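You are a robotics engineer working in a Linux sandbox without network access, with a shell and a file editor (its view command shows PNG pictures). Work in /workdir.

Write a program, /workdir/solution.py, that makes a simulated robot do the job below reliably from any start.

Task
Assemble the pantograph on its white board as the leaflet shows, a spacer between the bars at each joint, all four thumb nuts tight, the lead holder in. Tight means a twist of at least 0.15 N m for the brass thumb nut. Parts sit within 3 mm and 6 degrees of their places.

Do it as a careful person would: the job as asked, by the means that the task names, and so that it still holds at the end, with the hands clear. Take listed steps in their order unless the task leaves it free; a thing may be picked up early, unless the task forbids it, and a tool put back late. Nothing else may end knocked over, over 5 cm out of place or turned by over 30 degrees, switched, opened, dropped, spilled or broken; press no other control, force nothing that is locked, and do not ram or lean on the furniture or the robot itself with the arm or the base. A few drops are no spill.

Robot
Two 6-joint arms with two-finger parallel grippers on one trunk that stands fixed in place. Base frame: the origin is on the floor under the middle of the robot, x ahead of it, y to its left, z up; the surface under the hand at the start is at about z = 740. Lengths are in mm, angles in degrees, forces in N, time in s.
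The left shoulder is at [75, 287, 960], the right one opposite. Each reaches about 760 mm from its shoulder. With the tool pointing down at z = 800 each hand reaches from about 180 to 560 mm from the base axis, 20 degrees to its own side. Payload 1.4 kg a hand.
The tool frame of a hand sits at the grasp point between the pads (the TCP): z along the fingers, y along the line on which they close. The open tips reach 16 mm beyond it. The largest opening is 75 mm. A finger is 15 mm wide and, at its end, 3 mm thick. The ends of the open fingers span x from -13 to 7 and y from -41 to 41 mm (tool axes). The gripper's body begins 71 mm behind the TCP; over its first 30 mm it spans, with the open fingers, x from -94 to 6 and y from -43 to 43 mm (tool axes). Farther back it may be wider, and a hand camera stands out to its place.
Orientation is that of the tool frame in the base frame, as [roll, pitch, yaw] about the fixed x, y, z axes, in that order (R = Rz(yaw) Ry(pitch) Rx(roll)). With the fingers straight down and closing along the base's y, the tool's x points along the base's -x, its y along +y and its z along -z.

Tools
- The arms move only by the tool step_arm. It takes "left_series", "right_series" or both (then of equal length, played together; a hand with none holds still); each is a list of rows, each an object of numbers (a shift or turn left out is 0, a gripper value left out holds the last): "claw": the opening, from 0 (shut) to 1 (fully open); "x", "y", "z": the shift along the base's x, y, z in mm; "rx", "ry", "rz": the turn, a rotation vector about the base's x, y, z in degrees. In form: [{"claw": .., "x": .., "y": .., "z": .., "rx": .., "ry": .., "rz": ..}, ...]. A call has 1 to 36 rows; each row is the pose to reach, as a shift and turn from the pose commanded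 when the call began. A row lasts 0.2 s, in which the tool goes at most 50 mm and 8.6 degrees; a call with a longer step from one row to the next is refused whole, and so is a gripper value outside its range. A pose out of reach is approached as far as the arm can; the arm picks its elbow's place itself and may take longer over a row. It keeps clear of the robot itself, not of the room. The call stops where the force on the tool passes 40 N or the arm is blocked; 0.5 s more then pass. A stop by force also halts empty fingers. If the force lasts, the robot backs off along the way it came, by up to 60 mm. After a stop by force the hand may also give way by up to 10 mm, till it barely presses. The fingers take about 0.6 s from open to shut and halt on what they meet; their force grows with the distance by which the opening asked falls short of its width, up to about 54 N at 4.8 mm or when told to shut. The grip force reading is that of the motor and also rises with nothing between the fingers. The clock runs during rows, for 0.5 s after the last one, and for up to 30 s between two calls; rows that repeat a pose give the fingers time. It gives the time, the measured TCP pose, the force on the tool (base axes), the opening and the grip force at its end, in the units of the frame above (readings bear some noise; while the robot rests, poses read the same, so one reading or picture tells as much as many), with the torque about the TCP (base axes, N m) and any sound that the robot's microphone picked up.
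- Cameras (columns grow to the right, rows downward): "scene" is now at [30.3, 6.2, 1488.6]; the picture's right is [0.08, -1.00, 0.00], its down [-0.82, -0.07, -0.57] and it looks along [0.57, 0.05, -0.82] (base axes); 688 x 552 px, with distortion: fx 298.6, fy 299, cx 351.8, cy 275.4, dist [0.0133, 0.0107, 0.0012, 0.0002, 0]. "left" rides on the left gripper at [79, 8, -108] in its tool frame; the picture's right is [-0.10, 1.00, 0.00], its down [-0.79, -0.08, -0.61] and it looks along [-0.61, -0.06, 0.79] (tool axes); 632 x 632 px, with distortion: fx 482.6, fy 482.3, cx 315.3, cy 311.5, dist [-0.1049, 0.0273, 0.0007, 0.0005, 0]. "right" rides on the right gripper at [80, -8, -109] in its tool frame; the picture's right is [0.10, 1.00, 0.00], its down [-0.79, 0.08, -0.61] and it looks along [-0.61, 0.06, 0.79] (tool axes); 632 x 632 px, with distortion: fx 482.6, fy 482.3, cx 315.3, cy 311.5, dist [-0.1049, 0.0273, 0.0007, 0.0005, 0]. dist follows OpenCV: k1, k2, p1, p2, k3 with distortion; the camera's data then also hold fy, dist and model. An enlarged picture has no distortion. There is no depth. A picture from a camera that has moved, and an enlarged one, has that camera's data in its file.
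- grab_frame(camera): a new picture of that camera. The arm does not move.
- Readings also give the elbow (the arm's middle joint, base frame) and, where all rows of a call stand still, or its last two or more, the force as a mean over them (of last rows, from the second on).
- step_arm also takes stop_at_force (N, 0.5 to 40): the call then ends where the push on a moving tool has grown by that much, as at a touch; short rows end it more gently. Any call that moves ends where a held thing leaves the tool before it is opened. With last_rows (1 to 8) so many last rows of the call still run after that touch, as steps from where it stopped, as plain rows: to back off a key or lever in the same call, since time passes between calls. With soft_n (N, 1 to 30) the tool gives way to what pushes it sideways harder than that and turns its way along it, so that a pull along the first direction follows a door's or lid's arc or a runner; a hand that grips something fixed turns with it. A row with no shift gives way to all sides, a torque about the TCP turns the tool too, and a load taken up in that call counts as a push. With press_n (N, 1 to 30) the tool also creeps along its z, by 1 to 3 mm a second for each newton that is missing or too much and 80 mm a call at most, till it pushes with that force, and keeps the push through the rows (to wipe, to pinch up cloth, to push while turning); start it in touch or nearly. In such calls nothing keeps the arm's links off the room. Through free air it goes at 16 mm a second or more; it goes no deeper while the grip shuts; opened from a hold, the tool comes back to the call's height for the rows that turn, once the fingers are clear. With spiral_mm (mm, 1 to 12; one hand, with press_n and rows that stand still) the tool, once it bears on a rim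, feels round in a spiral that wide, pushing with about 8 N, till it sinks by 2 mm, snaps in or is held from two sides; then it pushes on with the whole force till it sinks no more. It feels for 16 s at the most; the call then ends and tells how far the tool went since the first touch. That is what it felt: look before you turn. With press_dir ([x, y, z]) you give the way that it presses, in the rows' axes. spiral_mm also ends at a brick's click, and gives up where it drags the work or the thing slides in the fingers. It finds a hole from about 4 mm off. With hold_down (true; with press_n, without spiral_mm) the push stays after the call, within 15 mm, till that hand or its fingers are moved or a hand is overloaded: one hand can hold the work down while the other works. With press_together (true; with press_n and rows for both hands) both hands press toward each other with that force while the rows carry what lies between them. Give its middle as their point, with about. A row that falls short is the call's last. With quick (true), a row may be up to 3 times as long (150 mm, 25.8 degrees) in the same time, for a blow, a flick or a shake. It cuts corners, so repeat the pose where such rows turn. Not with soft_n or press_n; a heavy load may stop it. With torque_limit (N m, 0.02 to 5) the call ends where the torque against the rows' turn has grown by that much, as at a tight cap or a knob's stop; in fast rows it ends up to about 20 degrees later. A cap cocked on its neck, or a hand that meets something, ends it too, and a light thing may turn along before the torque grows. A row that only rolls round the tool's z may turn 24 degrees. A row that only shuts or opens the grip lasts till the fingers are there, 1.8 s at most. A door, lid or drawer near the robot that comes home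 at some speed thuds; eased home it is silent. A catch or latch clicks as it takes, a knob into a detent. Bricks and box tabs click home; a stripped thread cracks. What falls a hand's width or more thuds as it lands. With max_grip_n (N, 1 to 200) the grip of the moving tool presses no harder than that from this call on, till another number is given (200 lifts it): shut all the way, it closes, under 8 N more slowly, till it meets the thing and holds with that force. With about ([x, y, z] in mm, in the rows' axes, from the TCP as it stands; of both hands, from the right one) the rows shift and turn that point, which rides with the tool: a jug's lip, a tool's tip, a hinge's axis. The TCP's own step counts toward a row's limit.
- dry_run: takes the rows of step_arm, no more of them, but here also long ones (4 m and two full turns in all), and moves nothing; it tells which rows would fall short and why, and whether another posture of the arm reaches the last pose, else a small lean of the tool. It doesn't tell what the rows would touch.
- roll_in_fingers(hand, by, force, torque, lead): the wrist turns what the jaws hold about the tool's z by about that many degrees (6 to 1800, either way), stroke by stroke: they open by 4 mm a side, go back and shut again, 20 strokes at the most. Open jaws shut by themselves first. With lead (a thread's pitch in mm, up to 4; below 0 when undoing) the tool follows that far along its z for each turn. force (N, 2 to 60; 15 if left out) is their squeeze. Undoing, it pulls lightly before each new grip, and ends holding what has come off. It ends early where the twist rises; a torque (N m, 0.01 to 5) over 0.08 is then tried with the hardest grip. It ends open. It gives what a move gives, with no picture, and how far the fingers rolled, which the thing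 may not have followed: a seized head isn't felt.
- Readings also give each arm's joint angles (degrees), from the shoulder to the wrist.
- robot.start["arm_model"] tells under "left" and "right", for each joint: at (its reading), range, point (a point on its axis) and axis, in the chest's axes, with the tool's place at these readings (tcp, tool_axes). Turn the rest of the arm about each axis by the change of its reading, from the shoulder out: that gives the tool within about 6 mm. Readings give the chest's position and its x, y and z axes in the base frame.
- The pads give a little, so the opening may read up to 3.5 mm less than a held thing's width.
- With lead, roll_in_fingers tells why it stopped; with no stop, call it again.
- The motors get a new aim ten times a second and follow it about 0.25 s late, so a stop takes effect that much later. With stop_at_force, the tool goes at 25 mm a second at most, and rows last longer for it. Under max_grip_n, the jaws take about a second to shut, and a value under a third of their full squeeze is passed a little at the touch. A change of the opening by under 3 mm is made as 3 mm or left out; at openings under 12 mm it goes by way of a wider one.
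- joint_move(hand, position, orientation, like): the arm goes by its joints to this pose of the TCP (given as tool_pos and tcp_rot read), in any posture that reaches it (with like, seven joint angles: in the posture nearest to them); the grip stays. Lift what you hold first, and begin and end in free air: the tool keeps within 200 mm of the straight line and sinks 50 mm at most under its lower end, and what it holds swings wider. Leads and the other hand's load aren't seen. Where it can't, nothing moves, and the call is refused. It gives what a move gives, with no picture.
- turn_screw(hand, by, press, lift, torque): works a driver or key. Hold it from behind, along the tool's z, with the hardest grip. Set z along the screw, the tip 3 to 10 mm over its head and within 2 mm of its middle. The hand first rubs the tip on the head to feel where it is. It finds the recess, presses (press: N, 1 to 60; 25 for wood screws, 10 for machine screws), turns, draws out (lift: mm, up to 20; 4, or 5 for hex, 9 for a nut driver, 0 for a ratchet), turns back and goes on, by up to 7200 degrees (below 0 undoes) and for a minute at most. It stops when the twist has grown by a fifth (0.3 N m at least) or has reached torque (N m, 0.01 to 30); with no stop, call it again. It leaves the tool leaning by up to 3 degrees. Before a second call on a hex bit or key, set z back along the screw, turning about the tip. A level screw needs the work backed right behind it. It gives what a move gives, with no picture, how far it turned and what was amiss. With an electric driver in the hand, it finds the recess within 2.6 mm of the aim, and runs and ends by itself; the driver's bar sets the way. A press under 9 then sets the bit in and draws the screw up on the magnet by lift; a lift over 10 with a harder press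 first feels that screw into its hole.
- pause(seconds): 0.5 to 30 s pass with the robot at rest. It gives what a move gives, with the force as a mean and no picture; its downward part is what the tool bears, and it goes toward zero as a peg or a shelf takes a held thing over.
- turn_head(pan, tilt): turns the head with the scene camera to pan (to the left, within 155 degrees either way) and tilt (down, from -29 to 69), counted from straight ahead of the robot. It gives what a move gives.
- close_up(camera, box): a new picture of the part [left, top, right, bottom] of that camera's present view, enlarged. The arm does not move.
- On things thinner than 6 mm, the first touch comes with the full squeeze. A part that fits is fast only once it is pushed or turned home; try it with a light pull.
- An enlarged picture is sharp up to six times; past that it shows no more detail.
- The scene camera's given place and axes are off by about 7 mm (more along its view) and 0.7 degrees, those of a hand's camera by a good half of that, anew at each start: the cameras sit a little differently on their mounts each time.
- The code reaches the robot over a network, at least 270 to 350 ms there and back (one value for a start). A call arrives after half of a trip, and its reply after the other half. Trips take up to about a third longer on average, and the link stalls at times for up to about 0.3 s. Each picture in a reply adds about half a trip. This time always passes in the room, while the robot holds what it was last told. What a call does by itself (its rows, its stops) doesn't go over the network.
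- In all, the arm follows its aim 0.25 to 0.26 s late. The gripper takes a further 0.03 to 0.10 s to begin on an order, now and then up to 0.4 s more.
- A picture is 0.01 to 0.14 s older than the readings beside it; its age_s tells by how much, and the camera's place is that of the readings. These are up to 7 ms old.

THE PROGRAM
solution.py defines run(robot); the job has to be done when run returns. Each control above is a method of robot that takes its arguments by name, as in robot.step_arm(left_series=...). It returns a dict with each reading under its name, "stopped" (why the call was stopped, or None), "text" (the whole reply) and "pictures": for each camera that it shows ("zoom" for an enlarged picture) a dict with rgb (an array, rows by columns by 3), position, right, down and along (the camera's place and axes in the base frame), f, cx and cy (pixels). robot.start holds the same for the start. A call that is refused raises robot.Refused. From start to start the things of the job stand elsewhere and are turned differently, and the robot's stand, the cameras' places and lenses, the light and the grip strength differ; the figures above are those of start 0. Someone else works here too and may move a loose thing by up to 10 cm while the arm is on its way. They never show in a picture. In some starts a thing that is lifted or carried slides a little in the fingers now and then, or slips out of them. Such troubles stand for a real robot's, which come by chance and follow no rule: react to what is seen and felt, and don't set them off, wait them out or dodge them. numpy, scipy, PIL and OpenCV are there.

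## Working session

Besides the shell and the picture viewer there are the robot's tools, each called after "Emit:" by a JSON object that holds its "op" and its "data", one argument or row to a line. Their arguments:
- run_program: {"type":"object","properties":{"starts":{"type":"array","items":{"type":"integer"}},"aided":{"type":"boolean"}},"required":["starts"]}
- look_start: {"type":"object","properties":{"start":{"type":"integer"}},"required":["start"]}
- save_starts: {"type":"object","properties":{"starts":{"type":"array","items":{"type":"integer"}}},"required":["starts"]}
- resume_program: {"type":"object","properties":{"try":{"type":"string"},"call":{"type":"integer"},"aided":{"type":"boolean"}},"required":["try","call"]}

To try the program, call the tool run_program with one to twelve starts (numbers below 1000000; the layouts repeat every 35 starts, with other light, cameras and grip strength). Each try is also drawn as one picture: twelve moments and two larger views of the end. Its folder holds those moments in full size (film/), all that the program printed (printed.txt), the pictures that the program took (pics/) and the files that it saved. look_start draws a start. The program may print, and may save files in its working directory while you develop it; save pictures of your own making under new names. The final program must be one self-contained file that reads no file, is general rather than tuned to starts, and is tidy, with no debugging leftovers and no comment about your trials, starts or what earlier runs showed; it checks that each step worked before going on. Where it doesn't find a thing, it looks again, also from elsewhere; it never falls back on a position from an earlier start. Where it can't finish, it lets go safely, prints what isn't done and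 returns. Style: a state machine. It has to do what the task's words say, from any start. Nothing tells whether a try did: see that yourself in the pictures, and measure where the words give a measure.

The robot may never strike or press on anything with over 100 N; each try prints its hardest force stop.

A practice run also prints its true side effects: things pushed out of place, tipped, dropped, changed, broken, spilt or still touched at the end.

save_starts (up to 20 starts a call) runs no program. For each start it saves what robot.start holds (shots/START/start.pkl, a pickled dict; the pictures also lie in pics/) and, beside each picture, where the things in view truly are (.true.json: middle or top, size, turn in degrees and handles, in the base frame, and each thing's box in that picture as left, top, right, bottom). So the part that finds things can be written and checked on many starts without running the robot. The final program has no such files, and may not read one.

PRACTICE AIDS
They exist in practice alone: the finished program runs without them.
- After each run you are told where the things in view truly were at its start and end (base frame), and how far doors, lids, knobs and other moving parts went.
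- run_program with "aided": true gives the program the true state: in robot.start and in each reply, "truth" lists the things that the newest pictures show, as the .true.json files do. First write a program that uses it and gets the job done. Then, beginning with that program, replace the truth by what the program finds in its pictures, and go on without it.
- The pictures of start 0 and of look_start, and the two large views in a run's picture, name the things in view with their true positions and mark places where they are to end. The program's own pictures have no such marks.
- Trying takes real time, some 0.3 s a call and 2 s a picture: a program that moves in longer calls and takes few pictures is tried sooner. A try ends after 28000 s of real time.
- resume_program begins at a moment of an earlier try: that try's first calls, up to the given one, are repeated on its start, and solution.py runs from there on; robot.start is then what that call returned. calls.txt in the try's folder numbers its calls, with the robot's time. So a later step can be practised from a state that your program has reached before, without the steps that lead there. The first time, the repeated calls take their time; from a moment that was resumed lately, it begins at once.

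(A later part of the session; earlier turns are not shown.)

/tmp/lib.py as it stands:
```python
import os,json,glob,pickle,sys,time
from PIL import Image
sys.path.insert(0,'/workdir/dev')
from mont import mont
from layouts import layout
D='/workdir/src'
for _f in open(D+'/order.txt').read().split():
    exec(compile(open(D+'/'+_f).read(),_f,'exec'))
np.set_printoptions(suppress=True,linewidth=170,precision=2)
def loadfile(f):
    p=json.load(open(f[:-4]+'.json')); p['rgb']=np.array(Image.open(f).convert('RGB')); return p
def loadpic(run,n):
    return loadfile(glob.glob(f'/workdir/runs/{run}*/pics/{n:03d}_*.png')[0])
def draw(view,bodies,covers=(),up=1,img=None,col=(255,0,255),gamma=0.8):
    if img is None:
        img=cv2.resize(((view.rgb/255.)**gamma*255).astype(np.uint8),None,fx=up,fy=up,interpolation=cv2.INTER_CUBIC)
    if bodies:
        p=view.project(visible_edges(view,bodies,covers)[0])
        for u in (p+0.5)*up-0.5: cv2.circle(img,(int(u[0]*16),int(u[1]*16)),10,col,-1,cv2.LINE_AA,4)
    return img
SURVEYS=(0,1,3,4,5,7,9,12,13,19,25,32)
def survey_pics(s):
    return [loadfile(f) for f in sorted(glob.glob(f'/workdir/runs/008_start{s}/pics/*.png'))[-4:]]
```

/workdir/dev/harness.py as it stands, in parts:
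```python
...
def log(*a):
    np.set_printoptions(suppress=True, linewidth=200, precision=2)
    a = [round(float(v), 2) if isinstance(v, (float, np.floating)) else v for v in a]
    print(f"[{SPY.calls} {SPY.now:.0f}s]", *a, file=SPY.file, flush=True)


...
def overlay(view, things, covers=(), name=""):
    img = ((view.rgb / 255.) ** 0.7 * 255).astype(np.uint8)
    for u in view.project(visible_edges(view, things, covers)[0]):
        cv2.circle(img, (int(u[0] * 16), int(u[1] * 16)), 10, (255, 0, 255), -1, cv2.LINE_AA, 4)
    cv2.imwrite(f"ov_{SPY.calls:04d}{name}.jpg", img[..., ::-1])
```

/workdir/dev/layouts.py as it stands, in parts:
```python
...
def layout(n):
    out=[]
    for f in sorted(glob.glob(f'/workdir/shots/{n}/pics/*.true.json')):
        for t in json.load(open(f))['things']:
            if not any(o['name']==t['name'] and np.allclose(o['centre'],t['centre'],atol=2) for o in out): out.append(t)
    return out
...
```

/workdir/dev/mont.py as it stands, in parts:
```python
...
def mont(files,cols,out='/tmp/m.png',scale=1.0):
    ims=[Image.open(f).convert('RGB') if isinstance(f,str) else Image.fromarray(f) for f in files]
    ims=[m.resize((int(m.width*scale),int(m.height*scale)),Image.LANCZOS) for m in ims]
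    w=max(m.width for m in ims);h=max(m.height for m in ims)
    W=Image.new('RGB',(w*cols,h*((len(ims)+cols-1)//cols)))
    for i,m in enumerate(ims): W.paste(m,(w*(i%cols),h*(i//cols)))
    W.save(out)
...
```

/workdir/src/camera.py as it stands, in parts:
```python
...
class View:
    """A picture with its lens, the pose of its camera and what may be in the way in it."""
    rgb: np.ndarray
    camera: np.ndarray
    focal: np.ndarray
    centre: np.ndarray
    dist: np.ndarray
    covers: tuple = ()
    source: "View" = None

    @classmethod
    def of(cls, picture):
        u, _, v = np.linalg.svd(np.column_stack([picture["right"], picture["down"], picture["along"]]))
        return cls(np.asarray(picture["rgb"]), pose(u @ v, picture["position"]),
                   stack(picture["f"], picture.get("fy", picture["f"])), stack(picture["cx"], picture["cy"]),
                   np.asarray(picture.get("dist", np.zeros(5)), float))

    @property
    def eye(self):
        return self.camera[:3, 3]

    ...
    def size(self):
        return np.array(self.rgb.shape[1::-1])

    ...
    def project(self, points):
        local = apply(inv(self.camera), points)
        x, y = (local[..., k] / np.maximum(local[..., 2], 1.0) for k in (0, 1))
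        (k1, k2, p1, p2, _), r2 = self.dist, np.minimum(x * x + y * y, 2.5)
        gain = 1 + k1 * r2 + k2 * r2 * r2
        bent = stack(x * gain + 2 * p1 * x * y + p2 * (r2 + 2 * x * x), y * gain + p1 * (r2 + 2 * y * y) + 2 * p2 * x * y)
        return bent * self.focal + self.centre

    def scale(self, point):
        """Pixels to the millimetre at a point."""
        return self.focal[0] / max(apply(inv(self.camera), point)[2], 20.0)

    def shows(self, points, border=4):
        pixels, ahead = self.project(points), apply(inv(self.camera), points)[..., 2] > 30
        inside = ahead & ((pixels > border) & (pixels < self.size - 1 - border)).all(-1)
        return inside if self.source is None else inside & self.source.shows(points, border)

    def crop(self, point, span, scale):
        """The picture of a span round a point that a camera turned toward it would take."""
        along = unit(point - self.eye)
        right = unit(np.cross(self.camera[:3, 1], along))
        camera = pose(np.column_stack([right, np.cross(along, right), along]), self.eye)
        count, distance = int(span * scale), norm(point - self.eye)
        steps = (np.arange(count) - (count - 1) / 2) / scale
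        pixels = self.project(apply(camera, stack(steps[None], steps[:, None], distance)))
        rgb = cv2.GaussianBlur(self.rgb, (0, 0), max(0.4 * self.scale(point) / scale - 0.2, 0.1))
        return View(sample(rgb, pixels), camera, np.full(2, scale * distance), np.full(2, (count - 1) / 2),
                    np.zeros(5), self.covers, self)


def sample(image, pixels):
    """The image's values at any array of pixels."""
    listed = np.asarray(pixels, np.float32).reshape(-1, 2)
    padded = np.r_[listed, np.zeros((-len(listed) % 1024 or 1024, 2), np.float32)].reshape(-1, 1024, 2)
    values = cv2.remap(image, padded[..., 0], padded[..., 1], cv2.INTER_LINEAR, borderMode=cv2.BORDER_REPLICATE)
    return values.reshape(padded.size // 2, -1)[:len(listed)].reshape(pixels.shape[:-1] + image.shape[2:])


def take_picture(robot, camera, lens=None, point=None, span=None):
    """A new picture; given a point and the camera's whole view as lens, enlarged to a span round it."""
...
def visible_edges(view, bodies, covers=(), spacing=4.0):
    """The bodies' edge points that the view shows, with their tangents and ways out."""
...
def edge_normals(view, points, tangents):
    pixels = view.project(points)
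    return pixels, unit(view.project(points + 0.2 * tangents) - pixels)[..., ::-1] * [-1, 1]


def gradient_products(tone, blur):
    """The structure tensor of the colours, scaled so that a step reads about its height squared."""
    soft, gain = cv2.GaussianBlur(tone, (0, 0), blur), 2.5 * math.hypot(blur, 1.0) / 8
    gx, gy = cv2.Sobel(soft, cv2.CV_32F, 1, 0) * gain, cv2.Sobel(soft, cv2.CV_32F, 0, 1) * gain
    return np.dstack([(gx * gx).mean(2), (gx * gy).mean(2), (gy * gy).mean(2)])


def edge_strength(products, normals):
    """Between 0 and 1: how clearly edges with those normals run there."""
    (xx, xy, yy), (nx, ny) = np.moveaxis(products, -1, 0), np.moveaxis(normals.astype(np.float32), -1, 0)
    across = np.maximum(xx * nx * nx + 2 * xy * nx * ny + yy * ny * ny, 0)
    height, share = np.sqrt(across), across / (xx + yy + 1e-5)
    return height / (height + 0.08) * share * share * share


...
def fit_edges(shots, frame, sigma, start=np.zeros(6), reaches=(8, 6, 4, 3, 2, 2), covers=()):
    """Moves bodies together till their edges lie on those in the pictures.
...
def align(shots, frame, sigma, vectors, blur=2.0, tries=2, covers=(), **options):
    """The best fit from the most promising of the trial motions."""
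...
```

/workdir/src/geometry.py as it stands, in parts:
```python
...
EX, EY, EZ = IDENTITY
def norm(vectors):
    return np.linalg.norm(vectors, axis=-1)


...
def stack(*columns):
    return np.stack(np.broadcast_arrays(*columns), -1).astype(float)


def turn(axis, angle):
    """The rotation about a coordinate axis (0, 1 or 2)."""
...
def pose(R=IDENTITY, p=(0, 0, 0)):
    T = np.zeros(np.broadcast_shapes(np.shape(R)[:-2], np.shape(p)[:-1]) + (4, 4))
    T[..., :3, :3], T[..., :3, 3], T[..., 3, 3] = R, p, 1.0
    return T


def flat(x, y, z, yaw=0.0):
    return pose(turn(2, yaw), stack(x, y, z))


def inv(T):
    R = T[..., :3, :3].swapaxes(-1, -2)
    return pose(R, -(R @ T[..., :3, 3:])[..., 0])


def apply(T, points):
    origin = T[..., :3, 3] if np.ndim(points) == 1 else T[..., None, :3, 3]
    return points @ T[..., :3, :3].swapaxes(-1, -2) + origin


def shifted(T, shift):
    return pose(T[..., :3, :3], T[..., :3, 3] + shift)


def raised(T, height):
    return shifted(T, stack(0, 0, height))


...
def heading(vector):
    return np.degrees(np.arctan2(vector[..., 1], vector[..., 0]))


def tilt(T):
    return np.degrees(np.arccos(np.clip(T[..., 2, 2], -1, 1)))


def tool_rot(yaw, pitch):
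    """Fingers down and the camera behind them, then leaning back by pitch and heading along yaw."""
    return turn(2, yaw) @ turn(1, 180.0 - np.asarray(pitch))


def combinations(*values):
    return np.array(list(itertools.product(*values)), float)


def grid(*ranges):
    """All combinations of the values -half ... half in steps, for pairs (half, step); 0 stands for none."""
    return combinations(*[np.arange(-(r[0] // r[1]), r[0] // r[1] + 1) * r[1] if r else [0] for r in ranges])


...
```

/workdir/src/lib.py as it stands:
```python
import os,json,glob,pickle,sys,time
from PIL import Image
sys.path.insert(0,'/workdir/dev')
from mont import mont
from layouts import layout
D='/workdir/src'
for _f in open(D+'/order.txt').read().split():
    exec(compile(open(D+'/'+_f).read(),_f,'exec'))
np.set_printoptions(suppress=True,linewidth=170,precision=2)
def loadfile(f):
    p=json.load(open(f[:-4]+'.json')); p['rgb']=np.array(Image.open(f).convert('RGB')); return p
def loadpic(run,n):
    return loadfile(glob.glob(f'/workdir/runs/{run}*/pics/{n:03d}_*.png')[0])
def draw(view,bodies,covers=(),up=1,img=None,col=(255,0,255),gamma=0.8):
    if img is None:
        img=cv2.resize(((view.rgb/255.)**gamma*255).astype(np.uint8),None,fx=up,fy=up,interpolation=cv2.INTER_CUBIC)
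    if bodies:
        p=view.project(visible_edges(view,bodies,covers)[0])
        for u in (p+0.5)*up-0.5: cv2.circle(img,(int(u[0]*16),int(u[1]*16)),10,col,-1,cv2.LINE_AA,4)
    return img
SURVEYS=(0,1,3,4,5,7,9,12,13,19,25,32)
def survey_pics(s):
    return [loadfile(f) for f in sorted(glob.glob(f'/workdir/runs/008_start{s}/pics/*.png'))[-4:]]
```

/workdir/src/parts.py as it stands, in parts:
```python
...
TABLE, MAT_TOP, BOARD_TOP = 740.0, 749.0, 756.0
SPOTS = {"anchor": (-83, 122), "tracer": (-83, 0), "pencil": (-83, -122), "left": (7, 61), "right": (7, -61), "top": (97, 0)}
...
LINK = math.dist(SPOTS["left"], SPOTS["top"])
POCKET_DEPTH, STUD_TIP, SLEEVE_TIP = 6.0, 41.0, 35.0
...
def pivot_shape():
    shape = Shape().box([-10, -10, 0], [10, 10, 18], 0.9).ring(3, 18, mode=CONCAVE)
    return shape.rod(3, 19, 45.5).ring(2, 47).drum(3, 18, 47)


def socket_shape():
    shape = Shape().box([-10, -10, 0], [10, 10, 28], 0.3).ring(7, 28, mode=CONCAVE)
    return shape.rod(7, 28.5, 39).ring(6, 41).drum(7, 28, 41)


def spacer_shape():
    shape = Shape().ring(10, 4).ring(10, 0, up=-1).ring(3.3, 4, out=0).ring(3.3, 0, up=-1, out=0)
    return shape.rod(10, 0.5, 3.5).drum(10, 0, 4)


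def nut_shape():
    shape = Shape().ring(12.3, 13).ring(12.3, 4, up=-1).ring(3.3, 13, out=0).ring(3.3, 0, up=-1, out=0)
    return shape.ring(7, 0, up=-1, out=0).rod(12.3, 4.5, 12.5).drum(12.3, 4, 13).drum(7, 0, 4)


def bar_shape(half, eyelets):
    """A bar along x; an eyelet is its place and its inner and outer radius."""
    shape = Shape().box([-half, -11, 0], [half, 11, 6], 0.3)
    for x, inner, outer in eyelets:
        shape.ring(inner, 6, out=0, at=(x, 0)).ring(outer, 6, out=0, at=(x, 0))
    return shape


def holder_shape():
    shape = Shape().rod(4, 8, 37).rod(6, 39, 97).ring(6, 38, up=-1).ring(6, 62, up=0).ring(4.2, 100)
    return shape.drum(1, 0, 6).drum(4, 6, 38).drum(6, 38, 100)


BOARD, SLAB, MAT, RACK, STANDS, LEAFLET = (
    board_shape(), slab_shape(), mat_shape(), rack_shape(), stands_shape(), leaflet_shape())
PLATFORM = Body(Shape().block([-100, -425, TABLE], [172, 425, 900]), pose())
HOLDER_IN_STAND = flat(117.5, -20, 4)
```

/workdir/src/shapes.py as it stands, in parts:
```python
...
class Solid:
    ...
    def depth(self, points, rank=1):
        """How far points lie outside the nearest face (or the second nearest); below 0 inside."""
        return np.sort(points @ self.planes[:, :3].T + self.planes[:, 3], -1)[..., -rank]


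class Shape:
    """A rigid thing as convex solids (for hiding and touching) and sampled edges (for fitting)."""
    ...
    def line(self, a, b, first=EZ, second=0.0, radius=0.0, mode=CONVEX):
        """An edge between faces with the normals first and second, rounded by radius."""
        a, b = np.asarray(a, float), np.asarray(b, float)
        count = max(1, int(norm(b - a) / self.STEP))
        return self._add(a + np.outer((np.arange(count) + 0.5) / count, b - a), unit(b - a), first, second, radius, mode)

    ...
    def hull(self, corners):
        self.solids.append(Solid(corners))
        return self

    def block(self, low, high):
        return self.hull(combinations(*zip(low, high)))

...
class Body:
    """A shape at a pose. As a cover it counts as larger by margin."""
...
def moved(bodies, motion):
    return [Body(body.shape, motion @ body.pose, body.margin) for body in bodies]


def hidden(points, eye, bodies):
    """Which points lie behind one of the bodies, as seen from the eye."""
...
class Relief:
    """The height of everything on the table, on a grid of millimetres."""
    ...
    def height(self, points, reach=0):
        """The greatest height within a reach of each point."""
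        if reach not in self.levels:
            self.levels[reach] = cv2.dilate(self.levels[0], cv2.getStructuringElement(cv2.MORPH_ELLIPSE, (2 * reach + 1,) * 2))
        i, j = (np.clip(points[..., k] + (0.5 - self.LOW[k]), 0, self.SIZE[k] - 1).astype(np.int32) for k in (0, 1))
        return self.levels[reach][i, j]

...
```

```bash
cd /workdir/src
cat > kinds.py <<'E'
# ---------------------------------------------------------------- the gripper and the kinds of parts

FINGER_NEAR, FINGER_FAR, FINGER_TIP, FULL_OPENING = 5.5, -4.5, 16.0, 75.0
FINGER_SLICES = ((FINGER_TIP, FINGER_FAR, 2.6), (-10.3, -27.0, 7.3), (-35.0, -52.0, 16.5), (-54.0, -96.0, 26.0))
PITCHES = (-32, -24, -12, 0, 10, 20, 28, 35, 40, 44, 48)
PLAY = 12.0


@functools.lru_cache
def finger_solids(gap):
    """Both fingers, slice by slice from their tips, and the body that they ride on."""
    shape = Shape()
    for slices, side in itertools.product(zip(FINGER_SLICES, FINGER_SLICES[1:]), (1, -1)):
        shape.hull([[x, side * (gap / 2 + y), z] for z, far, thick in slices for x in (FINGER_NEAR, far) for y in (0, thick)])
    half = max(gap / 2 + 27, 46)
    return shape.block([-97, -half, -92], [7, half, -54])


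@functools.lru_cache
def gripper_points(gap):
    """Points on the wrist, on the body with the camera, and on the fingertips, each with the reach it stands for."""
    solids = finger_solids(gap).solids
    wrist = Shape().block([-96, -30, -150], [-14, 30, -92]).block([-125, -50, -275], [0, 50, -145])
    camera = Shape().block([0, -14, -127], [80, 14, -111])
    camera.hull([[x, y, z] for x, z in ((70, -115), (88, -101), (102, -119), (84, -133)) for y in (-21, 21)])
    groups = (wrist.solids, 22.0, 15), (solids[2:] + camera.solids, 8.0, 5), (solids[:2], 3.0, 1)
    return [(np.concatenate([solid.skin(spacing) for solid in group]), reach) for group, spacing, reach in groups]


def finger_outline(gap):
    """The edges of the fingertips as the hand's own camera sees them."""
    shape = Shape()
    for side in (1, -1):
        points = [[FINGER_NEAR, side * (gap / 2 + y), z] for z, y in ((13.7, 3.0), (-10.3, 7.3), (-19.3, 10.7))]
        tip = [[FINGER_NEAR, side * (gap / 2 + y), 15.95] for y in (1.55, 2.05)]
        for a, b in [*zip(points, points[1:]), *[tip] * 8]:
            shape.line(a, b, EX)
    return shape


@dataclass(eq=False)
class Grasp:
    """A way to hold a part: the tool's pose in its frame, and its width between the fingers."""
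    tool: np.ndarray
    width: float
    cost: float


def grasps(width, anchor, rolls, leans=(0,), depth=5.0, floor=-np.inf, cost=0.0):
    """Grasps with an anchor point a depth up between the fingertips; from above, these stay over a floor."""
    found = []
    for roll, lean, pitch in itertools.product(rolls, leans, PITCHES):
        R = tool_rot(roll, lean + pitch)
        T = pose(R, anchor - R @ [0.5, 0, FINGER_TIP - depth])
        lowest = apply(T, stack([FINGER_NEAR, FINGER_FAR], 0, FINGER_TIP))[:, 2].min()
        found.append(Grasp(raised(T, 0.0 if lean else max(0.0, floor - lowest)), width, cost))
    return found


def attitudes(yaws, tilts, rolls=(0,)):
    yaw, lean, roll = combinations(yaws, tilts, rolls).T
    return turn(2, yaw) @ turn(1, lean) @ turn(2, roll)


@dataclass(eq=False)
class Kind:
    """A kind of part.

    Its colour is the least and greatest brightness and the redness and blueness, as logarithms against
    the mats' grey, of the block between the two corners. It rests level or leans in the given attitudes,
    and looks the same after each of so many turns about its z.
    """
    name: str
    shape: Shape
    colour: tuple
    corners: tuple
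    turns: int
    level: np.ndarray
    leaning: np.ndarray
    candidates: list = field(repr=False)

    def __post_init__(self):
        self.centre, self.size = np.mean(self.corners, 0), np.ptp(self.corners, axis=0)
        self.core = self.centre + self.size * grid((0.3, 0.1), (0.3, 0.3), (0.3, 0.3))
        self.span = 2 * norm(self.shape.skin - self.centre).max()

    @functools.cached_property
    def grasps(self):
        """Those candidates in which the gripper touches the part only with its pads."""
        def clear(grasp):
            points = np.concatenate([points for points, _ in gripper_points(grasp.width + 2)[1:]])
            return all(solid.depth(apply(grasp.tool, points)).min() > 0.5 for solid in self.shape.solids)
        return list(filter(clear, self.candidates))

    def likeness(self, rgb, grey):
        """Between 0 and 1: how well each pixel fits its colour."""
        darkest, brightest, red, blue = self.colour
        level = np.log((rgb + 8.0) / (grey + 8.0))
        tint = np.hypot(level[..., 0] - level[..., 1] - red, level[..., 2] - level[..., 1] - blue)
        shade = level.max(-1) - np.clip(level.max(-1), darkest, brightest)
        return np.exp(-0.5 * (tint / (0.09 + 0.22 * math.hypot(red, blue))) ** 2 - 0.5 * (shade / 0.12) ** 2).astype(np.float32)


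ROUND, SQUARE, ANY_LEAN = range(0, 360, 20), range(0, 360, 90), (0, -90, 90)


def block_kind(name, shape, colour, height, neck):
    level = np.r_[attitudes(range(0, 90, 10), [0]), attitudes(range(0, 360, 10), [90])]
    leaning = attitudes(range(0, 360, 15), (26, 42, 58, 72), (0, 22, 45, 68))
    by_block = grasps(20, stack(0, 0, height - 6), SQUARE, ANY_LEAN, floor=9.0, cost=0.1)
    return Kind(name, shape, colour, ([-10, -10, 0], [10, 10, height]), 4, level, leaning, by_block + neck)


def pivot_kind(name, colour):
    by_stud = grasps(6, stack(0, 0, 31), ROUND, depth=8.0) + grasps(6, stack(0, 0, 38), ROUND, (-90, 90), cost=0.5)
    return block_kind(name, pivot_shape(), colour, 18, by_stud)


def bar_kind(name, colour, half, turns, eyelets):
    places = np.arange(-4, 5) * (half - 22) / 4
    holds = [grasps(22, stack(x, 0, 3), (0, 180), floor=floor, cost=cost + (x / 110) ** 2)
             for x in places for floor, cost in ((-3.0, 0.0), (0.6, 0.3))]
    level = attitudes(np.arange(0, 360 / turns, 2.5), [0])
    return Kind(name, bar_shape(half, eyelets), colour, ([-half, -11, 4], [half, 11, 6]), turns, level, level[:0], sum(holds, []))


def eyelets(*places):
    return [(x * LINK, 3.3, 5.5) for x in places]


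BLACK = pivot_kind("black pivot", (-3.0, -0.7, 0.0, 0.02))
RED = pivot_kind("red tracer pivot", (-1.3, 0.4, 0.95, -0.06))
GREEN = block_kind("green pencil socket", socket_shape(), (-1.5, -0.2, -0.5, -0.35), 28,
                   grasps(14, stack(0, 0, 35), ROUND, floor=29.5, cost=0.1))
BROWN = bar_kind("long brown bar", (-1.4, -0.35, 0.29, -0.2), 121.7, 2, eyelets(-1, -1 / 3, 0, 1 / 3, 1))
BLUE = bar_kind("long blue bar", (-1.0, 0.3, -0.4, 0.45), 121.7, 1, eyelets(-1, -1 / 3, 0, 1 / 3) + [(LINK, 7.3, 9.5)])
PALE = bar_kind("short pale bar", (-0.5, 0.5, 0.2, -0.35), 67.4, 2, eyelets(-0.5, 0.5))
SPACER = Kind("spacer", spacer_shape(), (0.1, 1.0, 0.0, -0.02), ([-10, -10, 2], [10, 10, 4]), 18,
              attitudes([0], [0]), attitudes(range(0, 360, 30), (15, 32, 50, 70)),
              grasps(20, stack(0, 0, 2), ROUND, floor=-4.0) + grasps(20, stack(0, 0, 2), ROUND, floor=0.4, cost=0.4))
NUT = Kind("thumb nut", nut_shape(), (-0.8, 0.6, 0.2, -0.74), ([-12, -12, 4], [12, 12, 13]), 18,
           np.r_[attitudes([0], (0, 180)), attitudes(range(0, 360, 15), [90])], attitudes(range(0, 360, 30), (22, 45, 135, 158)),
           grasps(25, stack(0, 0, 8.5), ROUND, (0, -90, 90, 180), floor=3.0))
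HOLDER = Kind("lead holder", holder_shape(), (-0.9, 0.4, 0.67, -0.6), ([-6, -6, 62], [6, 6, 100]), 18,
              attitudes(range(0, 360, 5), [90]), attitudes(range(0, 360, 6), (72, 82, 98, 108)),
              grasps(12, stack(0, 0, 72), ROUND, ANY_LEAN, cost=0.2) + grasps(12, stack(0, 0, 72), ROUND, depth=9.0))


@dataclass(eq=False)
class Goal:
    """A place on the board. A part engages a depth above its seat and is let go a drop above it."""
    kind: Kind
    name: str
    seat: np.ndarray
    depth: float
    drop: float = 0.0


def in_pocket(kind, spot):
    return Goal(kind, f"{kind.name} in the {spot} pocket", flat(*SPOTS[spot], -POCKET_DEPTH), POCKET_DEPTH)


def between(kind, a, b, height):
    ends = np.array([SPOTS[a], SPOTS[b]])
    seat = flat(*ends.mean(0), height, heading(ends[1] - ends[0]))
    return Goal(kind, f"{kind.name} from {a} to {b}", seat, STUD_TIP - height)


def on_stud(kind, spot, height, drop):
    return Goal(kind, f"{kind.name} on the {spot} joint", flat(*SPOTS[spot], height), STUD_TIP - height, drop)


JOINTS = ("top", "left", "right", "tracer")
GOALS = [
    in_pocket(GREEN, "pencil"), in_pocket(RED, "tracer"), *(in_pocket(BLACK, spot) for spot in JOINTS[:3]),
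    between(BROWN, "anchor", "top", 12.0), between(PALE, "tracer", "right", 12.0),
    *(on_stud(SPACER, spot, 18.0, 7.0) for spot in JOINTS),
    between(PALE, "left", "tracer", 22.0), between(BLUE, "top", "pencil", 22.0),
    *(on_stud(NUT, spot, 28.0, 6.0) for spot in JOINTS),
    Goal(HOLDER, "lead holder in the socket", flat(*SPOTS["pencil"], SLEEVE_TIP - 38), 38.0)]
KINDS = (BLUE, BROWN, PALE, HOLDER, GREEN, RED, NUT, BLACK, SPACER)
E
cat > scene.py <<'E'
# ---------------------------------------------------------------- the scene

class Trouble(Exception):
    """A step did not work out; the program looks at the scene anew."""


@dataclass(eq=False)
class Part:
    """A part at its last known pose (None if that is unknown); once mounted, it rides with the board."""
    kind: Kind
    pose: np.ndarray = None
    goal: Goal = None
    tight: bool = False
    failures: int = 0

    @property
    def body(self):
        return Body(self.kind.shape, self.pose)

    @property
    def centre(self):
        return apply(self.pose, self.kind.centre)


class Scene:
    """What is known of the things on the table."""

    FOUND = 0.5

    def __init__(self, robot):
        self.robot, self.parts = robot, [Part(goal.kind) for goal in GOALS]
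        self.board, self.mats, self.leaflet, self.front = None, {}, None, 0.0
        self.correction, self.greys = pose(), {}

    def fixtures(self):
        if self.board is None:
            return []
        return [Body(BOARD, self.board), Body(LEAFLET, self.leaflet), *(Body(shape, T) for shape, T in self.mats.items())]

    def bodies(self, without=None):
        """All that is known and may hide something."""
        return self.fixtures() + [part.body for part in self.parts if part.pose is not None and part is not without]

    def assembly(self, without=None):
        return [Body(BOARD, self.board)] + [part.body for part in self.parts if part.goal and part is not without]

    def relief(self, without=None):
        plates = [Body(SLAB, self.board), *(Body(MAT, T) for T in self.mats.values())] if self.mats else []
        return Relief([PLATFORM, *plates, *self.bodies(without)], TABLE)

    def loose(self, kind):
        return [part for part in self.parts if part.kind is kind and not part.goal]

    def missing(self):
        return [part for part in self.parts if part.pose is None]

    # Looking from the head.

    def overview(self, lens=None, point=None, span=None):
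        view = take_picture(self.robot, "scene", lens, point, span)
        view.camera = self.correction @ view.camera
        return view

    def find_board(self, wide):
        """Finds the board. At first its known height and level also correct the pose of the head's camera."""
        first, guess = self.board is None, flat(500, 90, BOARD_TOP)
        fit = align([(wide, [Body(BOARD, guess)])], guess, [300, 300, 10 if first else 0.1, 0.01, 0.01, 30],
                    grid((222, 6), (252, 6), 0, 0, 0, (21, 3)), 1.5, 6, reaches=(4, 3, 2, 2))
        guess = fit.motion @ guess
        close = self.overview(wide, guess[:3, 3], 400)
        mounted = [] if first else moved(self.assembly()[1:], guess @ inv(self.board))
        fit = align([(close, [Body(BOARD, guess), *mounted])], guess, [9, 9, 9, 1, 1, 2] if first else [9, 9, 0.1, 0.01, 0.01, 2],
                    grid((6, 2), (6, 2), 0, 0, 0, (2, 1)))
        log("board", fit.support, fit.count, fit.vector)  # DEV
        if fit.support < 0.4:
            raise Trouble("the board is not to be seen")
        seen = fit.motion @ guess
        level = flat(*seen[:2, 3], BOARD_TOP, heading(seen[:3, 0]))
        if first:
            self.correction = level @ inv(seen)
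            wide.camera = self.correction @ wide.camera
        for part in self.parts:
            if part.goal:
                part.pose = level @ inv(self.board) @ part.pose
        return level

    def find_mat(self, wide, board, fittings, side):
        """The pose of the mat on one side of the board, and an enlarged view of that side."""
        guess = flat(board[0, 3], board[1, 3] + 305 * side, MAT_TOP)
        bodies = [Body(MAT, guess), Body(fittings, guess)]
        rough = align([(wide, bodies)], guess, [300, 300, 0.1, 0.01, 0.01, 20],
                      grid((160, 5), (150, 5), 0, 0, 0, (6, 3)), 1.2, 4, reaches=(4, 3, 2, 2)).motion
        close = self.overview(wide, (rough @ guess)[:3, 3], 560)
        fit = align([(close, moved(bodies, rough))], rough @ guess, [5, 5, 0.1, 0.01, 0.01, 2], grid((6, 2), (6, 2), 0, 0, 0, (2, 1)))
        if fit.support < 0.4:
            raise Trouble("a mat is not to be seen")
        return fit.motion @ rough @ guess, close

    def find_leaflet(self, wide, mats):
        x, y, _ = np.mean([T[:3, 3] for T in mats.values()], 0)
        guess = flat(x + 185, y, TABLE)
        fit = align([(wide, [Body(LEAFLET, guess)])], guess, [50, 90, 1, 0.01, 1, 3],
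                    grid((60, 4), (140, 4), 0, 0, 0, 0), 1.2, 3, reaches=(4, 3, 2, 2))
        return fit.motion @ guess if fit.support > 0.6 else guess

    def find_front(self, wide, mats):
        """Where the table begins: the nearest line before the mats that still has the colour beside them."""
        xs = min(T[0, 3] for T in mats.values()) - 168 - np.arange(0, 150, 2.0)
        ys = np.linspace(*(T[1, 3] for T in mats.values()), 40)
        level = np.log(sample(wide.rgb, wide.project(stack(xs[:, None], ys, TABLE))) + 8.0)
        tint = np.median(level - level.mean(-1, keepdims=True), 1)
        return xs[np.argmax(np.append(norm(tint - tint[0])[1:], 1.0) > 0.06)]

    def survey(self):
        """Finds the fixtures and all loose parts that the head's camera shows."""
        wide = self.overview()
        board = self.find_board(wide)
        (rack, left), (stands, right) = self.find_mat(wide, board, RACK, 1), self.find_mat(wide, board, STANDS, -1)
        mats = {RACK: rack, STANDS: stands}
        self.board, self.mats, self.leaflet, self.front = board, mats, self.find_leaflet(wide, mats), self.find_front(wide, mats)
        views = [left, self.overview(wide, stack((rack[0, 3] + stands[0, 3]) / 2, board[1, 3], MAT_TOP), 560), right]
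        self.note_grey("scene", right)
        for kind in KINDS:
            parts = self.loose(kind)
            earlier = [part.pose for part in parts if part.pose is not None]
            for part in parts:
                part.pose = None
            self.discover(views, "scene", kind)
            for T in earlier:
                free = [part for part in parts if part.pose is None]
                if free and not self.overlaps(kind, T):
                    free[0].pose = T
        for view in [wide] + views:  # DEV
            overlay(view, self.bodies(), name=f"s{id(view) % 97}")  # DEV

    def note_grey(self, camera, view):
        """Learns the mats' grey in a camera from a view that shows enough of them."""
        points = np.concatenate([apply(T, grid((140, 10), (120, 10), 0)) for T in self.mats.values()])
        points = points[view.shows(points)]
        points = points[~hidden(points, view.eye, [*self.bodies(), *view.covers])]
        if len(points) > 100:
            self.greys[camera] = np.percentile(sample(view.rgb, view.project(points)), 65, axis=0)

    # Finding parts.

    def discover(self, views, camera, kind):
        """Looks for the parts of a kind whose place is unknown."""
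        wanted = [part for part in self.loose(kind) if part.pose is None]
        if not wanted or camera not in self.greys:
            return
        grey, relief, found = self.greys[camera], self.relief(), []
        for view in views:
            if kind is HOLDER:
                found.append(self.recognise(view, grey, kind, (self.mats[STANDS] @ HOLDER_IN_STAND)[None], [True]))
        proposals = sorted((p for view in views for p in self.proposals(view, grey, kind)), key=lambda p: -p[0])
        tried = []
        for _, view, point in proposals:
            enough = sum(merit > self.FOUND + 0.2 for merit, _ in found) >= len(wanted)
            if enough or len(tried) > len(wanted) + 5:
                break
            if all(norm(point - other) > 14 for other in tried):
                tried.append(point)
                found.append(self.recognise(view, grey, kind, *self.resting(relief, kind, view.eye, point)))
        for merit, T in sorted(found, key=lambda f: -f[0]):
            if T is not None:  # DEV
                log("  seen", kind.name, merit, apply(T, kind.centre), tilt(T), heading(T[:3, 2 if tilt(T) > 10 else 0]), self.overlaps(kind, T))  # DEV
            if wanted and merit > self.FOUND and not self.overlaps(kind, T):
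                wanted.pop().pose = T

    def overlaps(self, kind, T):
        """Whether a part at that pose would lie within something that is known."""
        points = apply(T, kind.centre + 0.8 * (kind.core - kind.centre))
        inside = [solid.depth(apply(inv(body.pose), points)) < 1.0 for body in self.bodies() for solid in body.shape.solids]
        twins = [part for part in self.parts if part.kind is kind and part.pose is not None]
        return np.any(inside, 0).mean() > 0.5 or any(norm(part.centre - apply(T, kind.centre)) < 14 for part in twins)

    def proposals(self, view, grey, kind):
        """Points where a patch of the kind's colour and size, or a round rim of its size, stands out."""
        ys = [T[1, 3] for T in self.mats.values()]
        plane = stack(np.arange(self.front - 10, self.leaflet[0, 3] + 90, 2.0)[:, None],
                      np.arange(min(ys) - 260, max(ys) + 230, 2.0), 752.0)
        shown, alike = view.shows(plane, 12), [part.body for part in self.parts if part.kind is kind and part.pose is not None]
        shown[shown] = ~hidden(plane[shown], view.eye, [Body(b.shape, b.pose, 1.5) for b in [*self.fixtures(), *alike, *view.covers]])
        rgb = sample(cv2.GaussianBlur(view.rgb, (0, 0), 0.7), view.project(plane))
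        likeness, (length, width) = kind.likeness(rgb, grey) * shown, kind.size[:2]
        offsets = stack(*np.ogrid[-length / 2 - 14:length / 2 + 15:2, -length / 2 - 14:length / 2 + 15:2])
        response = np.zeros(shown.shape, np.float32)
        for yaw in range(0, 180, 4 if length > width else 180):
            outside = (np.abs(offsets @ turn(2, yaw)[:2, :2]) - [length / 2, width / 2]).max(-1)
            inner, outer = outside < 0, (outside > 5) & (outside < 12)
            response = np.maximum(response, cv2.filter2D(likeness, -1, inner / inner.sum() - outer / outer.sum()))
        if kind is SPACER:
            products, rim = gradient_products(np.log(rgb.astype(np.float32) + 40), 0.6), turn(2, np.arange(0, 360, 15))[:, :2, 0]
            rims = [np.roll(edge_strength(products, way[::-1]), np.round(-5 * way).astype(int), (0, 1)) for way in rim]
            response = np.maximum(response, 1.5 * np.mean(rims, 0) * shown)
        peaks = (response == cv2.dilate(response, np.ones((9, 9)))) & (response > 0.15)
        return [(value, view, point) for value, point in zip(response[peaks], plane[peaks])]

    @staticmethod
    def resting(relief, kind, eye, point):
        """The poses in which a part would rest with its centre on a line of sight, and which of them are level."""
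        R = np.r_[kind.level, kind.leaning]
        skin = (kind.shape.skin[::2] - kind.centre) @ R.swapaxes(1, 2)
        halves = skin[..., :2] @ turn(2, np.arange(0, 360, 45))[:, :2, 0].T > -1.0
        centres, ray = np.zeros((len(R), 3)), (point - eye) / (point - eye)[2]
        for level in np.unique(np.round(relief.height(point + grid((30, 2), (30, 2), 0)))):
            trial = eye + ray * (level - skin[..., 2].min(1) - eye[2])[:, None]
            borne = np.where(halves, relief.height(trial[:, None] + skin, 1)[..., None], 0).max(1).min(1)
            chosen = (borne > level - 1.0) & (level < BOARD_TOP + 32) | (centres[:, 2] == 0)
            centres[chosen] = trial[chosen]
        return pose(R, centres - R @ kind.centre), np.arange(len(R)) < len(kind.level)

    def recognise(self, view, grey, kind, poses, level, without=None):
        """The merit and the pose of the best match near any of the poses, by edges and by colour."""
        point, covers = apply(poses[0], kind.centre), self.bodies(without)
        if not view.shows(point):
            return 0.0, None
        coarse, fine = (view.crop(point, kind.span + 30, scale) for scale in (1.3, np.clip(view.scale(point), 1.8, 3.5)))
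        rough, exact = Matcher(coarse, grey, kind, covers), Matcher(fine, grey, kind, covers)
        offsets = grid((12, 1.5), (12, 1.5))
        trials = [rough.best(T, offsets) for T in poses]
        merits, results = np.array([merit for merit, _ in trials]), []
        for group, count in ((np.flatnonzero(level), 2), (np.flatnonzero(np.logical_not(level)), 4)):
            for k in group[np.argsort(-merits[group])[:count]]:
                T, sigma = trials[k][1], [6, 6, 0.5, 0.5, 0.5, 8] if level[k] else [6, 6, 2, 8, 8, 8]
                fit = fit_edges([(fine, [Body(kind.shape, T)])], pose(p=apply(T, kind.centre)), sigma, reaches=(5, 4, 3, 2, 2), covers=covers)
                results.append((exact.best(fit.motion @ T, np.zeros((1, 2)))[0] - 0.03 * (not level[k]), fit.motion @ T))
        return max(results, key=lambda result: result[0])


class Matcher:
    """Rates poses of a part in a cropped view: edges where it has them, its colour within and not around."""

    def __init__(self, view, grey, kind, covers):
        self.view, self.kind = view, kind
        steps = (np.arange(view.size[0]) - view.centre[0]) / view.focal[0]
        rays = apply(pose(view.camera[:3, :3]), stack(steps[None], steps[:, None], 1.0).reshape(-1, 3))
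        points = view.eye + rays * (view.distance - 5)
        clear = (view.shows(points, 0) & ~hidden(points, view.eye, [*covers, *view.covers])).reshape(view.size)
        self.layers = np.dstack([gradient_products(view.tone, 1.1), clear]).astype(np.float32)
        self.likeness = np.where(clear, kind.likeness(view.rgb, grey), 0.4).astype(np.float32)

    def best(self, T, offsets):
        """The best merit under shifts by some pixels, and the pose so shifted."""
        view, offsets = self.view, offsets[:, None]
        points, tangents, outward = visible_edges(view, [Body(self.kind.shape, T)], spacing=max(3.5, self.kind.span / 25))
        if len(points) < 10:
            return 0.0, T
        pixels, normals = edge_normals(view, points, tangents)
        layers = sample(self.layers, pixels + offsets)
        edges = (edge_strength(layers[..., :3], normals) * layers[..., 3]).sum(1) / (layers[..., 3].sum(1) + 12)
        within, around = (sample(self.likeness, view.project(p) + offsets).mean(1)
                          for p in (apply(T, self.kind.core), points + 2.5 * outward + 1e3 * (norm(outward) < 0.5)[:, None]))
        merits = edges + 0.35 * (within - around)
        centre = apply(T, self.kind.centre)
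        ray = view.camera[:3, :3] @ stack(*(view.project(centre) + offsets[merits.argmax(), 0] - view.centre) / view.focal, 1.0)
        return merits.max(), shifted(T, view.eye + ray * (centre - view.eye)[2] / ray[2] - centre)
E
python3 - <<'E'
import re
s=open('camera.py').read()
s=s.replace('''    source: "View" = None
''','''    source: "View" = None
    distance: float = 0.0
''').replace("np.zeros(5), self.covers, self)","np.zeros(5), self.covers, self, distance)")
open('camera.py','w').write(s)
s=open('scene.py').read()
s=s.replace('''        within, around = (sample(self.likeness, view.project(p) + offsets).mean(1)
                          for p in (apply(T, self.kind.core), points + 2.5 * outward + 1e3 * (norm(outward) < 0.5)[:, None]))
''','''        rim = (points + 2.5 * outward)[norm(outward) > 0.5]
        within, around = (sample(self.likeness, view.project(p) + offsets).sum(1) / max(len(p), 1)
                          for p in (apply(T, self.kind.core), rim))
''')
open('scene.py','w').write(s)
E
echo "geometry.py shapes.py camera.py parts.py kinds.py scene.py" > order.txt
cat > t_survey.py <<'E'
import sys; sys.path.insert(0,'/workdir/src')
import lib
from lib import *
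class Fake:
    def __init__(s,n): s.p=survey_pics(n); s.k=0
    def grab_frame(s,camera): s.k=0; return {'pictures':{'scene':s.p[0]}}
    def close_up(s,camera,box): s.k+=1; return {'pictures':{'zoom':s.p[[0,1,2,3,1][s.k]]}}
VERB=len(sys.argv)>1 and sys.argv[1]=='v'
lib.log=lambda *a: VERB and print(*[round(float(v),2) if isinstance(v,(float,np.floating)) else v for v in a])
lib.overlay=lambda *a,**k:None
def survey(n):
    sc=Scene(Fake(n)); sc.survey(); return sc
if __name__=='__main__':
  imgs=[]
  for n in [int(a) for a in sys.argv[2:]] or SURVEYS:
    t=time.time(); sc=survey(n); t=time.time()-t
    L=layout(n); tb=[t for t in L if t['name']=='pantograph board'][0]; br=[t for t in L if 'brown' in t['name']][0]['centre']
    # align my world to the truth by mats
    a=np.array([sc.mats[RACK][:2,3],sc.board[:2,3]]); 
    toT=flat(br[0],br[1]+30,MAT_TOP)@inv(sc.mats[RACK])
    bad=[]
    for th in L:
        if 'board' in th['name']: continue
        ps=[p for p in sc.parts if p.pose is not None and p.kind.name.split()[-1]==th['name'].split()[-1] and (p.kind.name.split()[0] in th['name'])]
        def c(p):
            s=p.kind.shape.skin; return apply(toT@p.pose,(s.min(0)+s.max(0))/2)
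        if not ps: bad.append(('MISSING',th['name'],th['centre'])); continue
        p=min(ps,key=lambda p:norm(c(p)-th['centre'])); e=c(p)-th['centre']
        if norm(e)>2.5 or abs(tilt(p.pose)-th['tilt'])>3: bad.append((th['name'],th['centre'],e.round(1).tolist(),th['tilt'],round(tilt(p.pose))))
    print(n,'t',round(t,1),'front',round(sc.front-sc.mats[RACK][0,3]),'missing',[p.kind.name for p in sc.missing()],*bad,sep=' ')
    v=View.of(survey_pics(n)[3]); v.camera=sc.correction@v.camera
    imgs.append(draw(v,[p.body for p in sc.parts if p.pose is not None],up=2)[120:1000,330:1250])
    pickle.dump((sc.board,list(sc.mats.values()),sc.leaflet,sc.front,[p.pose for p in sc.parts]),open(f'/tmp/scene{n}.pkl','wb'))
  mont(imgs,min(4,len(imgs)),scale=0.52 if len(imgs)>2 else 1)
E
python3 t_survey.py v 0 19
```

```text
board 0.89 958 [ 2.81 -0.37 -5.63  0.04 -0.69 -0.03]
  seen long blue bar 0.99 [570.72 486.79 766.09] 0.41 -0.63 False
  seen long brown bar 0.92 [569.44 368.93 766.05] 0.26 179.39 False
  seen short pale bar 1.02 [568.71 310.95 766.06] 0.32 179.39 False
  seen short pale bar 1.0 [570.02 428.88 766.05] 0.36 179.35 False
  seen lead holder 0.76 [ 681.04 -242.09  833.92] 0.15 -0.55 False
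  seen green pencil socket 0.86 [ 663.11 -302.9   762.91] 0.4 20.23 False
  seen red tracer pivot 0.87 [ 641.   -246.61  757.99] 0.14 -6.35 False
  seen thumb nut 0.93 [ 457.09 -294.51  757.52] 0.14 0.08 False
  seen thumb nut 0.92 [ 458.87 -129.56  757.52] 0.12 0.06 False
  seen thumb nut 0.92 [ 446.4  -176.43  757.51] 0.1 0.11 False
  seen thumb nut 0.92 [ 457.7  -239.52  757.52] 0.12 0.18 False
  seen black pivot 0.94 [ 555.79 -338.74  757.95] 0.19 13.72 False
  seen black pivot 0.91 [ 712.86 -112.35  757.98] 0.08 77.99 False
  seen black pivot 0.9 [ 651.48 -379.21  749.97] 89.91 -54.47 False
  seen spacer 0.51 [ 710.22 -111.44  751.99] 0.0 -0.08 True
  seen spacer 0.47 [ 647.23 -374.43  744.25] 18.31 -74.2 True
  seen spacer 0.46 [663.57 469.17 774.09] 54.76 90.5 False
  seen spacer 0.4 [ 453.7  -238.18  769.12] 44.95 150.45 False
  seen spacer 0.39 [ 456.39 -128.76  765.  ] 0.01 0.0 False
  seen spacer 0.39 [ 453.25 -290.91  769.11] 45.47 150.1 False
  seen spacer 0.38 [508.56 415.37 775.52] 67.94 84.46 False
  seen spacer 0.38 [ 444.06 -175.32  765.  ] 0.01 0.0 False
  seen spacer 0.38 [515.16 299.91 776.07] 67.14 89.39 False
  seen spacer 0.36 [453.   471.47 773.77] 56.15 89.04 False
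0 t 33.3 front -199 missing ['spacer', 'spacer', 'spacer', 'spacer'] ('MISSING', 'white spacer', [528.0, -125.0, 759.0]) ('MISSING', 'white spacer', [528.0, -180.0, 759.0]) ('MISSING', 'white spacer', [528.0, -235.0, 759.0]) ('MISSING', 'white spacer', [528.0, -290.0, 759.0])
board 0.92 934 [ 0.49 -0.57 -2.14 -0.2   0.16 -0.04]
  seen long blue bar 1.0 [455.35 440.12 766.14] 0.43 -0.34 False
  seen long brown bar 0.93 [454.72 322.27 766.07] 0.21 -0.32 False
  seen short pale bar 1.02 [454.45 264.31 766.04] 0.26 179.69 False
  seen short pale bar 1.01 [454.99 382.26 766.01] 0.27 -0.24 False
  seen lead holder 0.78 [ 569.62 -288.28  833.94] 0.32 -0.25 False
  seen green pencil socket 0.82 [ 492.5  -314.98  762.93] 0.31 11.08 False
  seen red tracer pivot 0.87 [ 581.92 -210.32  757.99] 0.15 60.46 False
  seen thumb nut 0.94 [ 347.07 -177.04  757.53] 0.1 0.14 False
  seen thumb nut 0.94 [ 346.8  -232.04  757.53] 0.09 0.06 False
  seen thumb nut 0.94 [ 346.22 -342.1   757.54] 0.12 -0.02 False
  seen thumb nut 0.93 [ 346.58 -287.02  757.53] 0.11 0.32 False
  seen black pivot 0.92 [ 497.89 -245.89  757.97] 0.09 -9.59 False
  seen black pivot 0.83 [ 612.81 -270.84  753.33] 27.35 -1.62 False
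  seen black pivot 0.78 [ 600.53 -319.27  757.97] 0.31 23.58 False
  seen spacer 0.45 [381.31 260.11 773.99] 56.34 -3.81 False
  seen spacer 0.44 [552.46 423.46 774.06] 57.38 90.37 False
  seen spacer 0.38 [ 344.94 -175.81  765.01] 0.01 0.0 False
  seen spacer 0.37 [405.13 370.13 776.11] 62.56 89.67 False
  seen spacer 0.37 [ 344.51 -285.48  765.  ] 0.0 -0.0 False
  seen spacer 0.36 [ 344.76 -230.57  765.  ] 0.01 -0.0 False
  seen spacer 0.35 [ 498.07 -254.52  776.02] 70.78 -87.47 False
  seen spacer 0.35 [ 344.37 -340.19  765.  ] 0.01 0.0 False
  seen spacer 0.34 [340.04 424.59 773.83] 58.79 89.27 False
  seen spacer 0.33 [ 574.23 -205.9   758.11] 72.8 -26.35 True
19 t 30.9 front -199 missing ['spacer', 'spacer', 'spacer', 'spacer'] ('MISSING', 'white spacer', [428.0, -175.0, 759.0]) ('MISSING', 'white spacer', [428.0, -230.0, 759.0]) ('MISSING', 'white spacer', [428.0, -285.0, 759.0]) ('MISSING', 'white spacer', [428.0, -340.0, 759.0])
```

```bash
cd /workdir/src
python3 - <<'E'
s=open('scene.py').read()
s=s.replace('''        shown, alike = view.shows(plane, 12), [part.body for part in self.parts if part.kind is kind and part.pose is not None]
        shown[shown] = ~hidden(plane[shown], view.eye, [Body(b.shape, b.pose, 1.5) for b in [*self.fixtures(), *alike, *view.covers]])
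''','''        alike = [part.body for part in self.parts if part.kind is kind and part.pose is not None]
        alike += self.fixtures() if kind is BLACK else [Body(LEAFLET, self.leaflet)]
        shown = view.shows(plane, 12)
        shown[shown] = ~hidden(plane[shown], view.eye, [Body(b.shape, b.pose, 1.5) for b in [*alike, *view.covers]])
''').replace("FOUND = 0.5","FOUND = 0.55")
open('scene.py','w').write(s)
E
python3 t_survey.py q
```

```text
0 t 31.0 front -199 missing [] ('white spacer', [528.0, -125.0, 759.0], [5.9, -1.0, -7.9], 0, 0) ('white spacer', [528.0, -235.0, 759.0], [6.0, -2.2, -7.9], 0, 0) ('white spacer', [528.0, -290.0, 759.0], [6.0, -2.8, -8.0], 0, 0)
1 t 33.9 front -196 missing ['spacer', 'spacer', 'spacer'] ('long blue bar', [403.0, 493.0, 764.0], [5.6, 7.9, -11.3], 0, 2) ('white spacer', [381.0, -119.0, 759.0], [0.7, -164.7, 0.1], 0, 0) ('white spacer', [381.0, -174.0, 759.0], [0.7, -109.7, 0.1], 0, 0) ('white spacer', [381.0, -229.0, 759.0], [0.7, -54.7, 0.1], 0, 0)
3 t 20.5 front -197 missing ['spacer', 'spacer'] ('black pivot', [577.0, -2.0, 756.0], [-1.0, 0.7, 2.3], 72, 73) ('white spacer', [478.0, -185.0, 759.0], [0.4, 55.3, 0.0], 0, 0) ('white spacer', [478.0, -240.0, 759.0], [0.4, 110.3, 0.0], 0, 0)
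4 t 40.7 front -192 missing ['spacer'] ('white spacer', [528.0, -125.0, 759.0], [6.0, -56.9, -7.9], 0, 0) ('white spacer', [528.0, -180.0, 759.0], [6.0, -1.9, -7.9], 0, 0) ('white spacer', [528.0, -235.0, 759.0], [6.0, -2.5, -7.9], 0, 0) ('white spacer', [528.0, -290.0, 759.0], [6.1, -3.1, -8.0], 0, 0)
5 t 41.3 front -196 missing ['spacer', 'spacer', 'spacer', 'spacer'] ('MISSING', 'white spacer', [428.0, -175.0, 759.0]) ('MISSING', 'white spacer', [428.0, -230.0, 759.0]) ('black pivot', [458.0, -101.0, 756.0], [-0.7, 0.6, 2.3], 74, 74) ('MISSING', 'white spacer', [428.0, -285.0, 759.0]) ('MISSING', 'white spacer', [428.0, -340.0, 759.0])
7 t 40.4 front -194 missing ['spacer', 'spacer', 'spacer'] ('long blue bar', [403.0, 593.0, 764.0], [5.5, 9.4, -11.4], 0, 2) ('white spacer', [378.0, -25.0, 759.0], [0.2, -54.4, 0.1], 0, 0) ('white spacer', [378.0, -135.0, 759.0], [0.2, 55.6, 0.1], 0, 0) ('white spacer', [378.0, -190.0, 759.0], [0.2, 110.6, 0.1], 0, 0)
9 t 44.5 front -194 missing [] ('black pivot', [720.0, -226.0, 767.0], [-8.5, 3.2, 8.6], 28, 30) ('white spacer', [528.0, -225.0, 759.0], [6.0, -2.4, -7.9], 0, 0) ('white spacer', [528.0, -280.0, 759.0], [5.9, -3.0, -7.9], 0, 0) ('white spacer', [528.0, -335.0, 759.0], [5.9, -3.6, -7.9], 0, 0) ('white spacer', [528.0, -390.0, 759.0], [6.0, -4.3, -7.9], 0, 0)
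12 t 63.1 front -194 missing ['spacer', 'spacer'] ('long blue bar', [403.0, 543.0, 764.0], [5.3, 8.6, -11.4], 0, 2) ('black pivot', [580.0, -31.0, 759.0], [-7.3, 0.3, 10.5], 63, 59) ('white spacer', [378.0, -75.0, 759.0], [0.2, -54.6, 0.1], 0, 0) ('white spacer', [378.0, -185.0, 759.0], [0.4, -54.7, 0.1], 0, 0)
13 t 35.1 front -196 missing ['spacer'] ('white spacer', [528.0, -75.0, 759.0], [0.4, -54.7, 0.0], 0, 0) ('black pivot', [533.0, -276.0, 772.0], [12.4, -6.4, -13.0], 0, 90)
19 t 32.5 front -199 missing ['spacer', 'spacer', 'spacer'] ('white spacer', [428.0, -230.0, 759.0], [0.4, 55.1, 0.1], 0, 0) ('white spacer', [428.0, -285.0, 759.0], [0.4, 110.1, 0.1], 0, 0) ('white spacer', [428.0, -340.0, 759.0], [0.4, 165.1, 0.1], 0, 0)
25 t 34.2 front -192 missing [] ('white spacer', [528.0, -175.0, 759.0], [6.1, -1.6, -7.9], 0, 0) ('white spacer', [528.0, -230.0, 759.0], [6.0, -2.2, -7.9], 0, 0) ('white spacer', [528.0, -285.0, 759.0], [6.1, -2.8, -7.9], 0, 0) ('white spacer', [528.0, -340.0, 759.0], [6.1, -3.5, -7.9], 0, 0)
32 t 32.1 front -194 missing ['spacer', 'spacer'] ('black pivot', [631.0, -194.0, 760.0], [-9.3, 3.5, 12.0], 58, 59) ('white spacer', [428.0, -225.0, 759.0], [0.3, -110.2, 0.1], 0, 0) ('white spacer', [428.0, -280.0, 759.0], [0.3, -55.2, 0.1], 0, 0) ('white spacer', [428.0, -390.0, 759.0], [4.7, -4.5, -7.9], 0, 0)
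```

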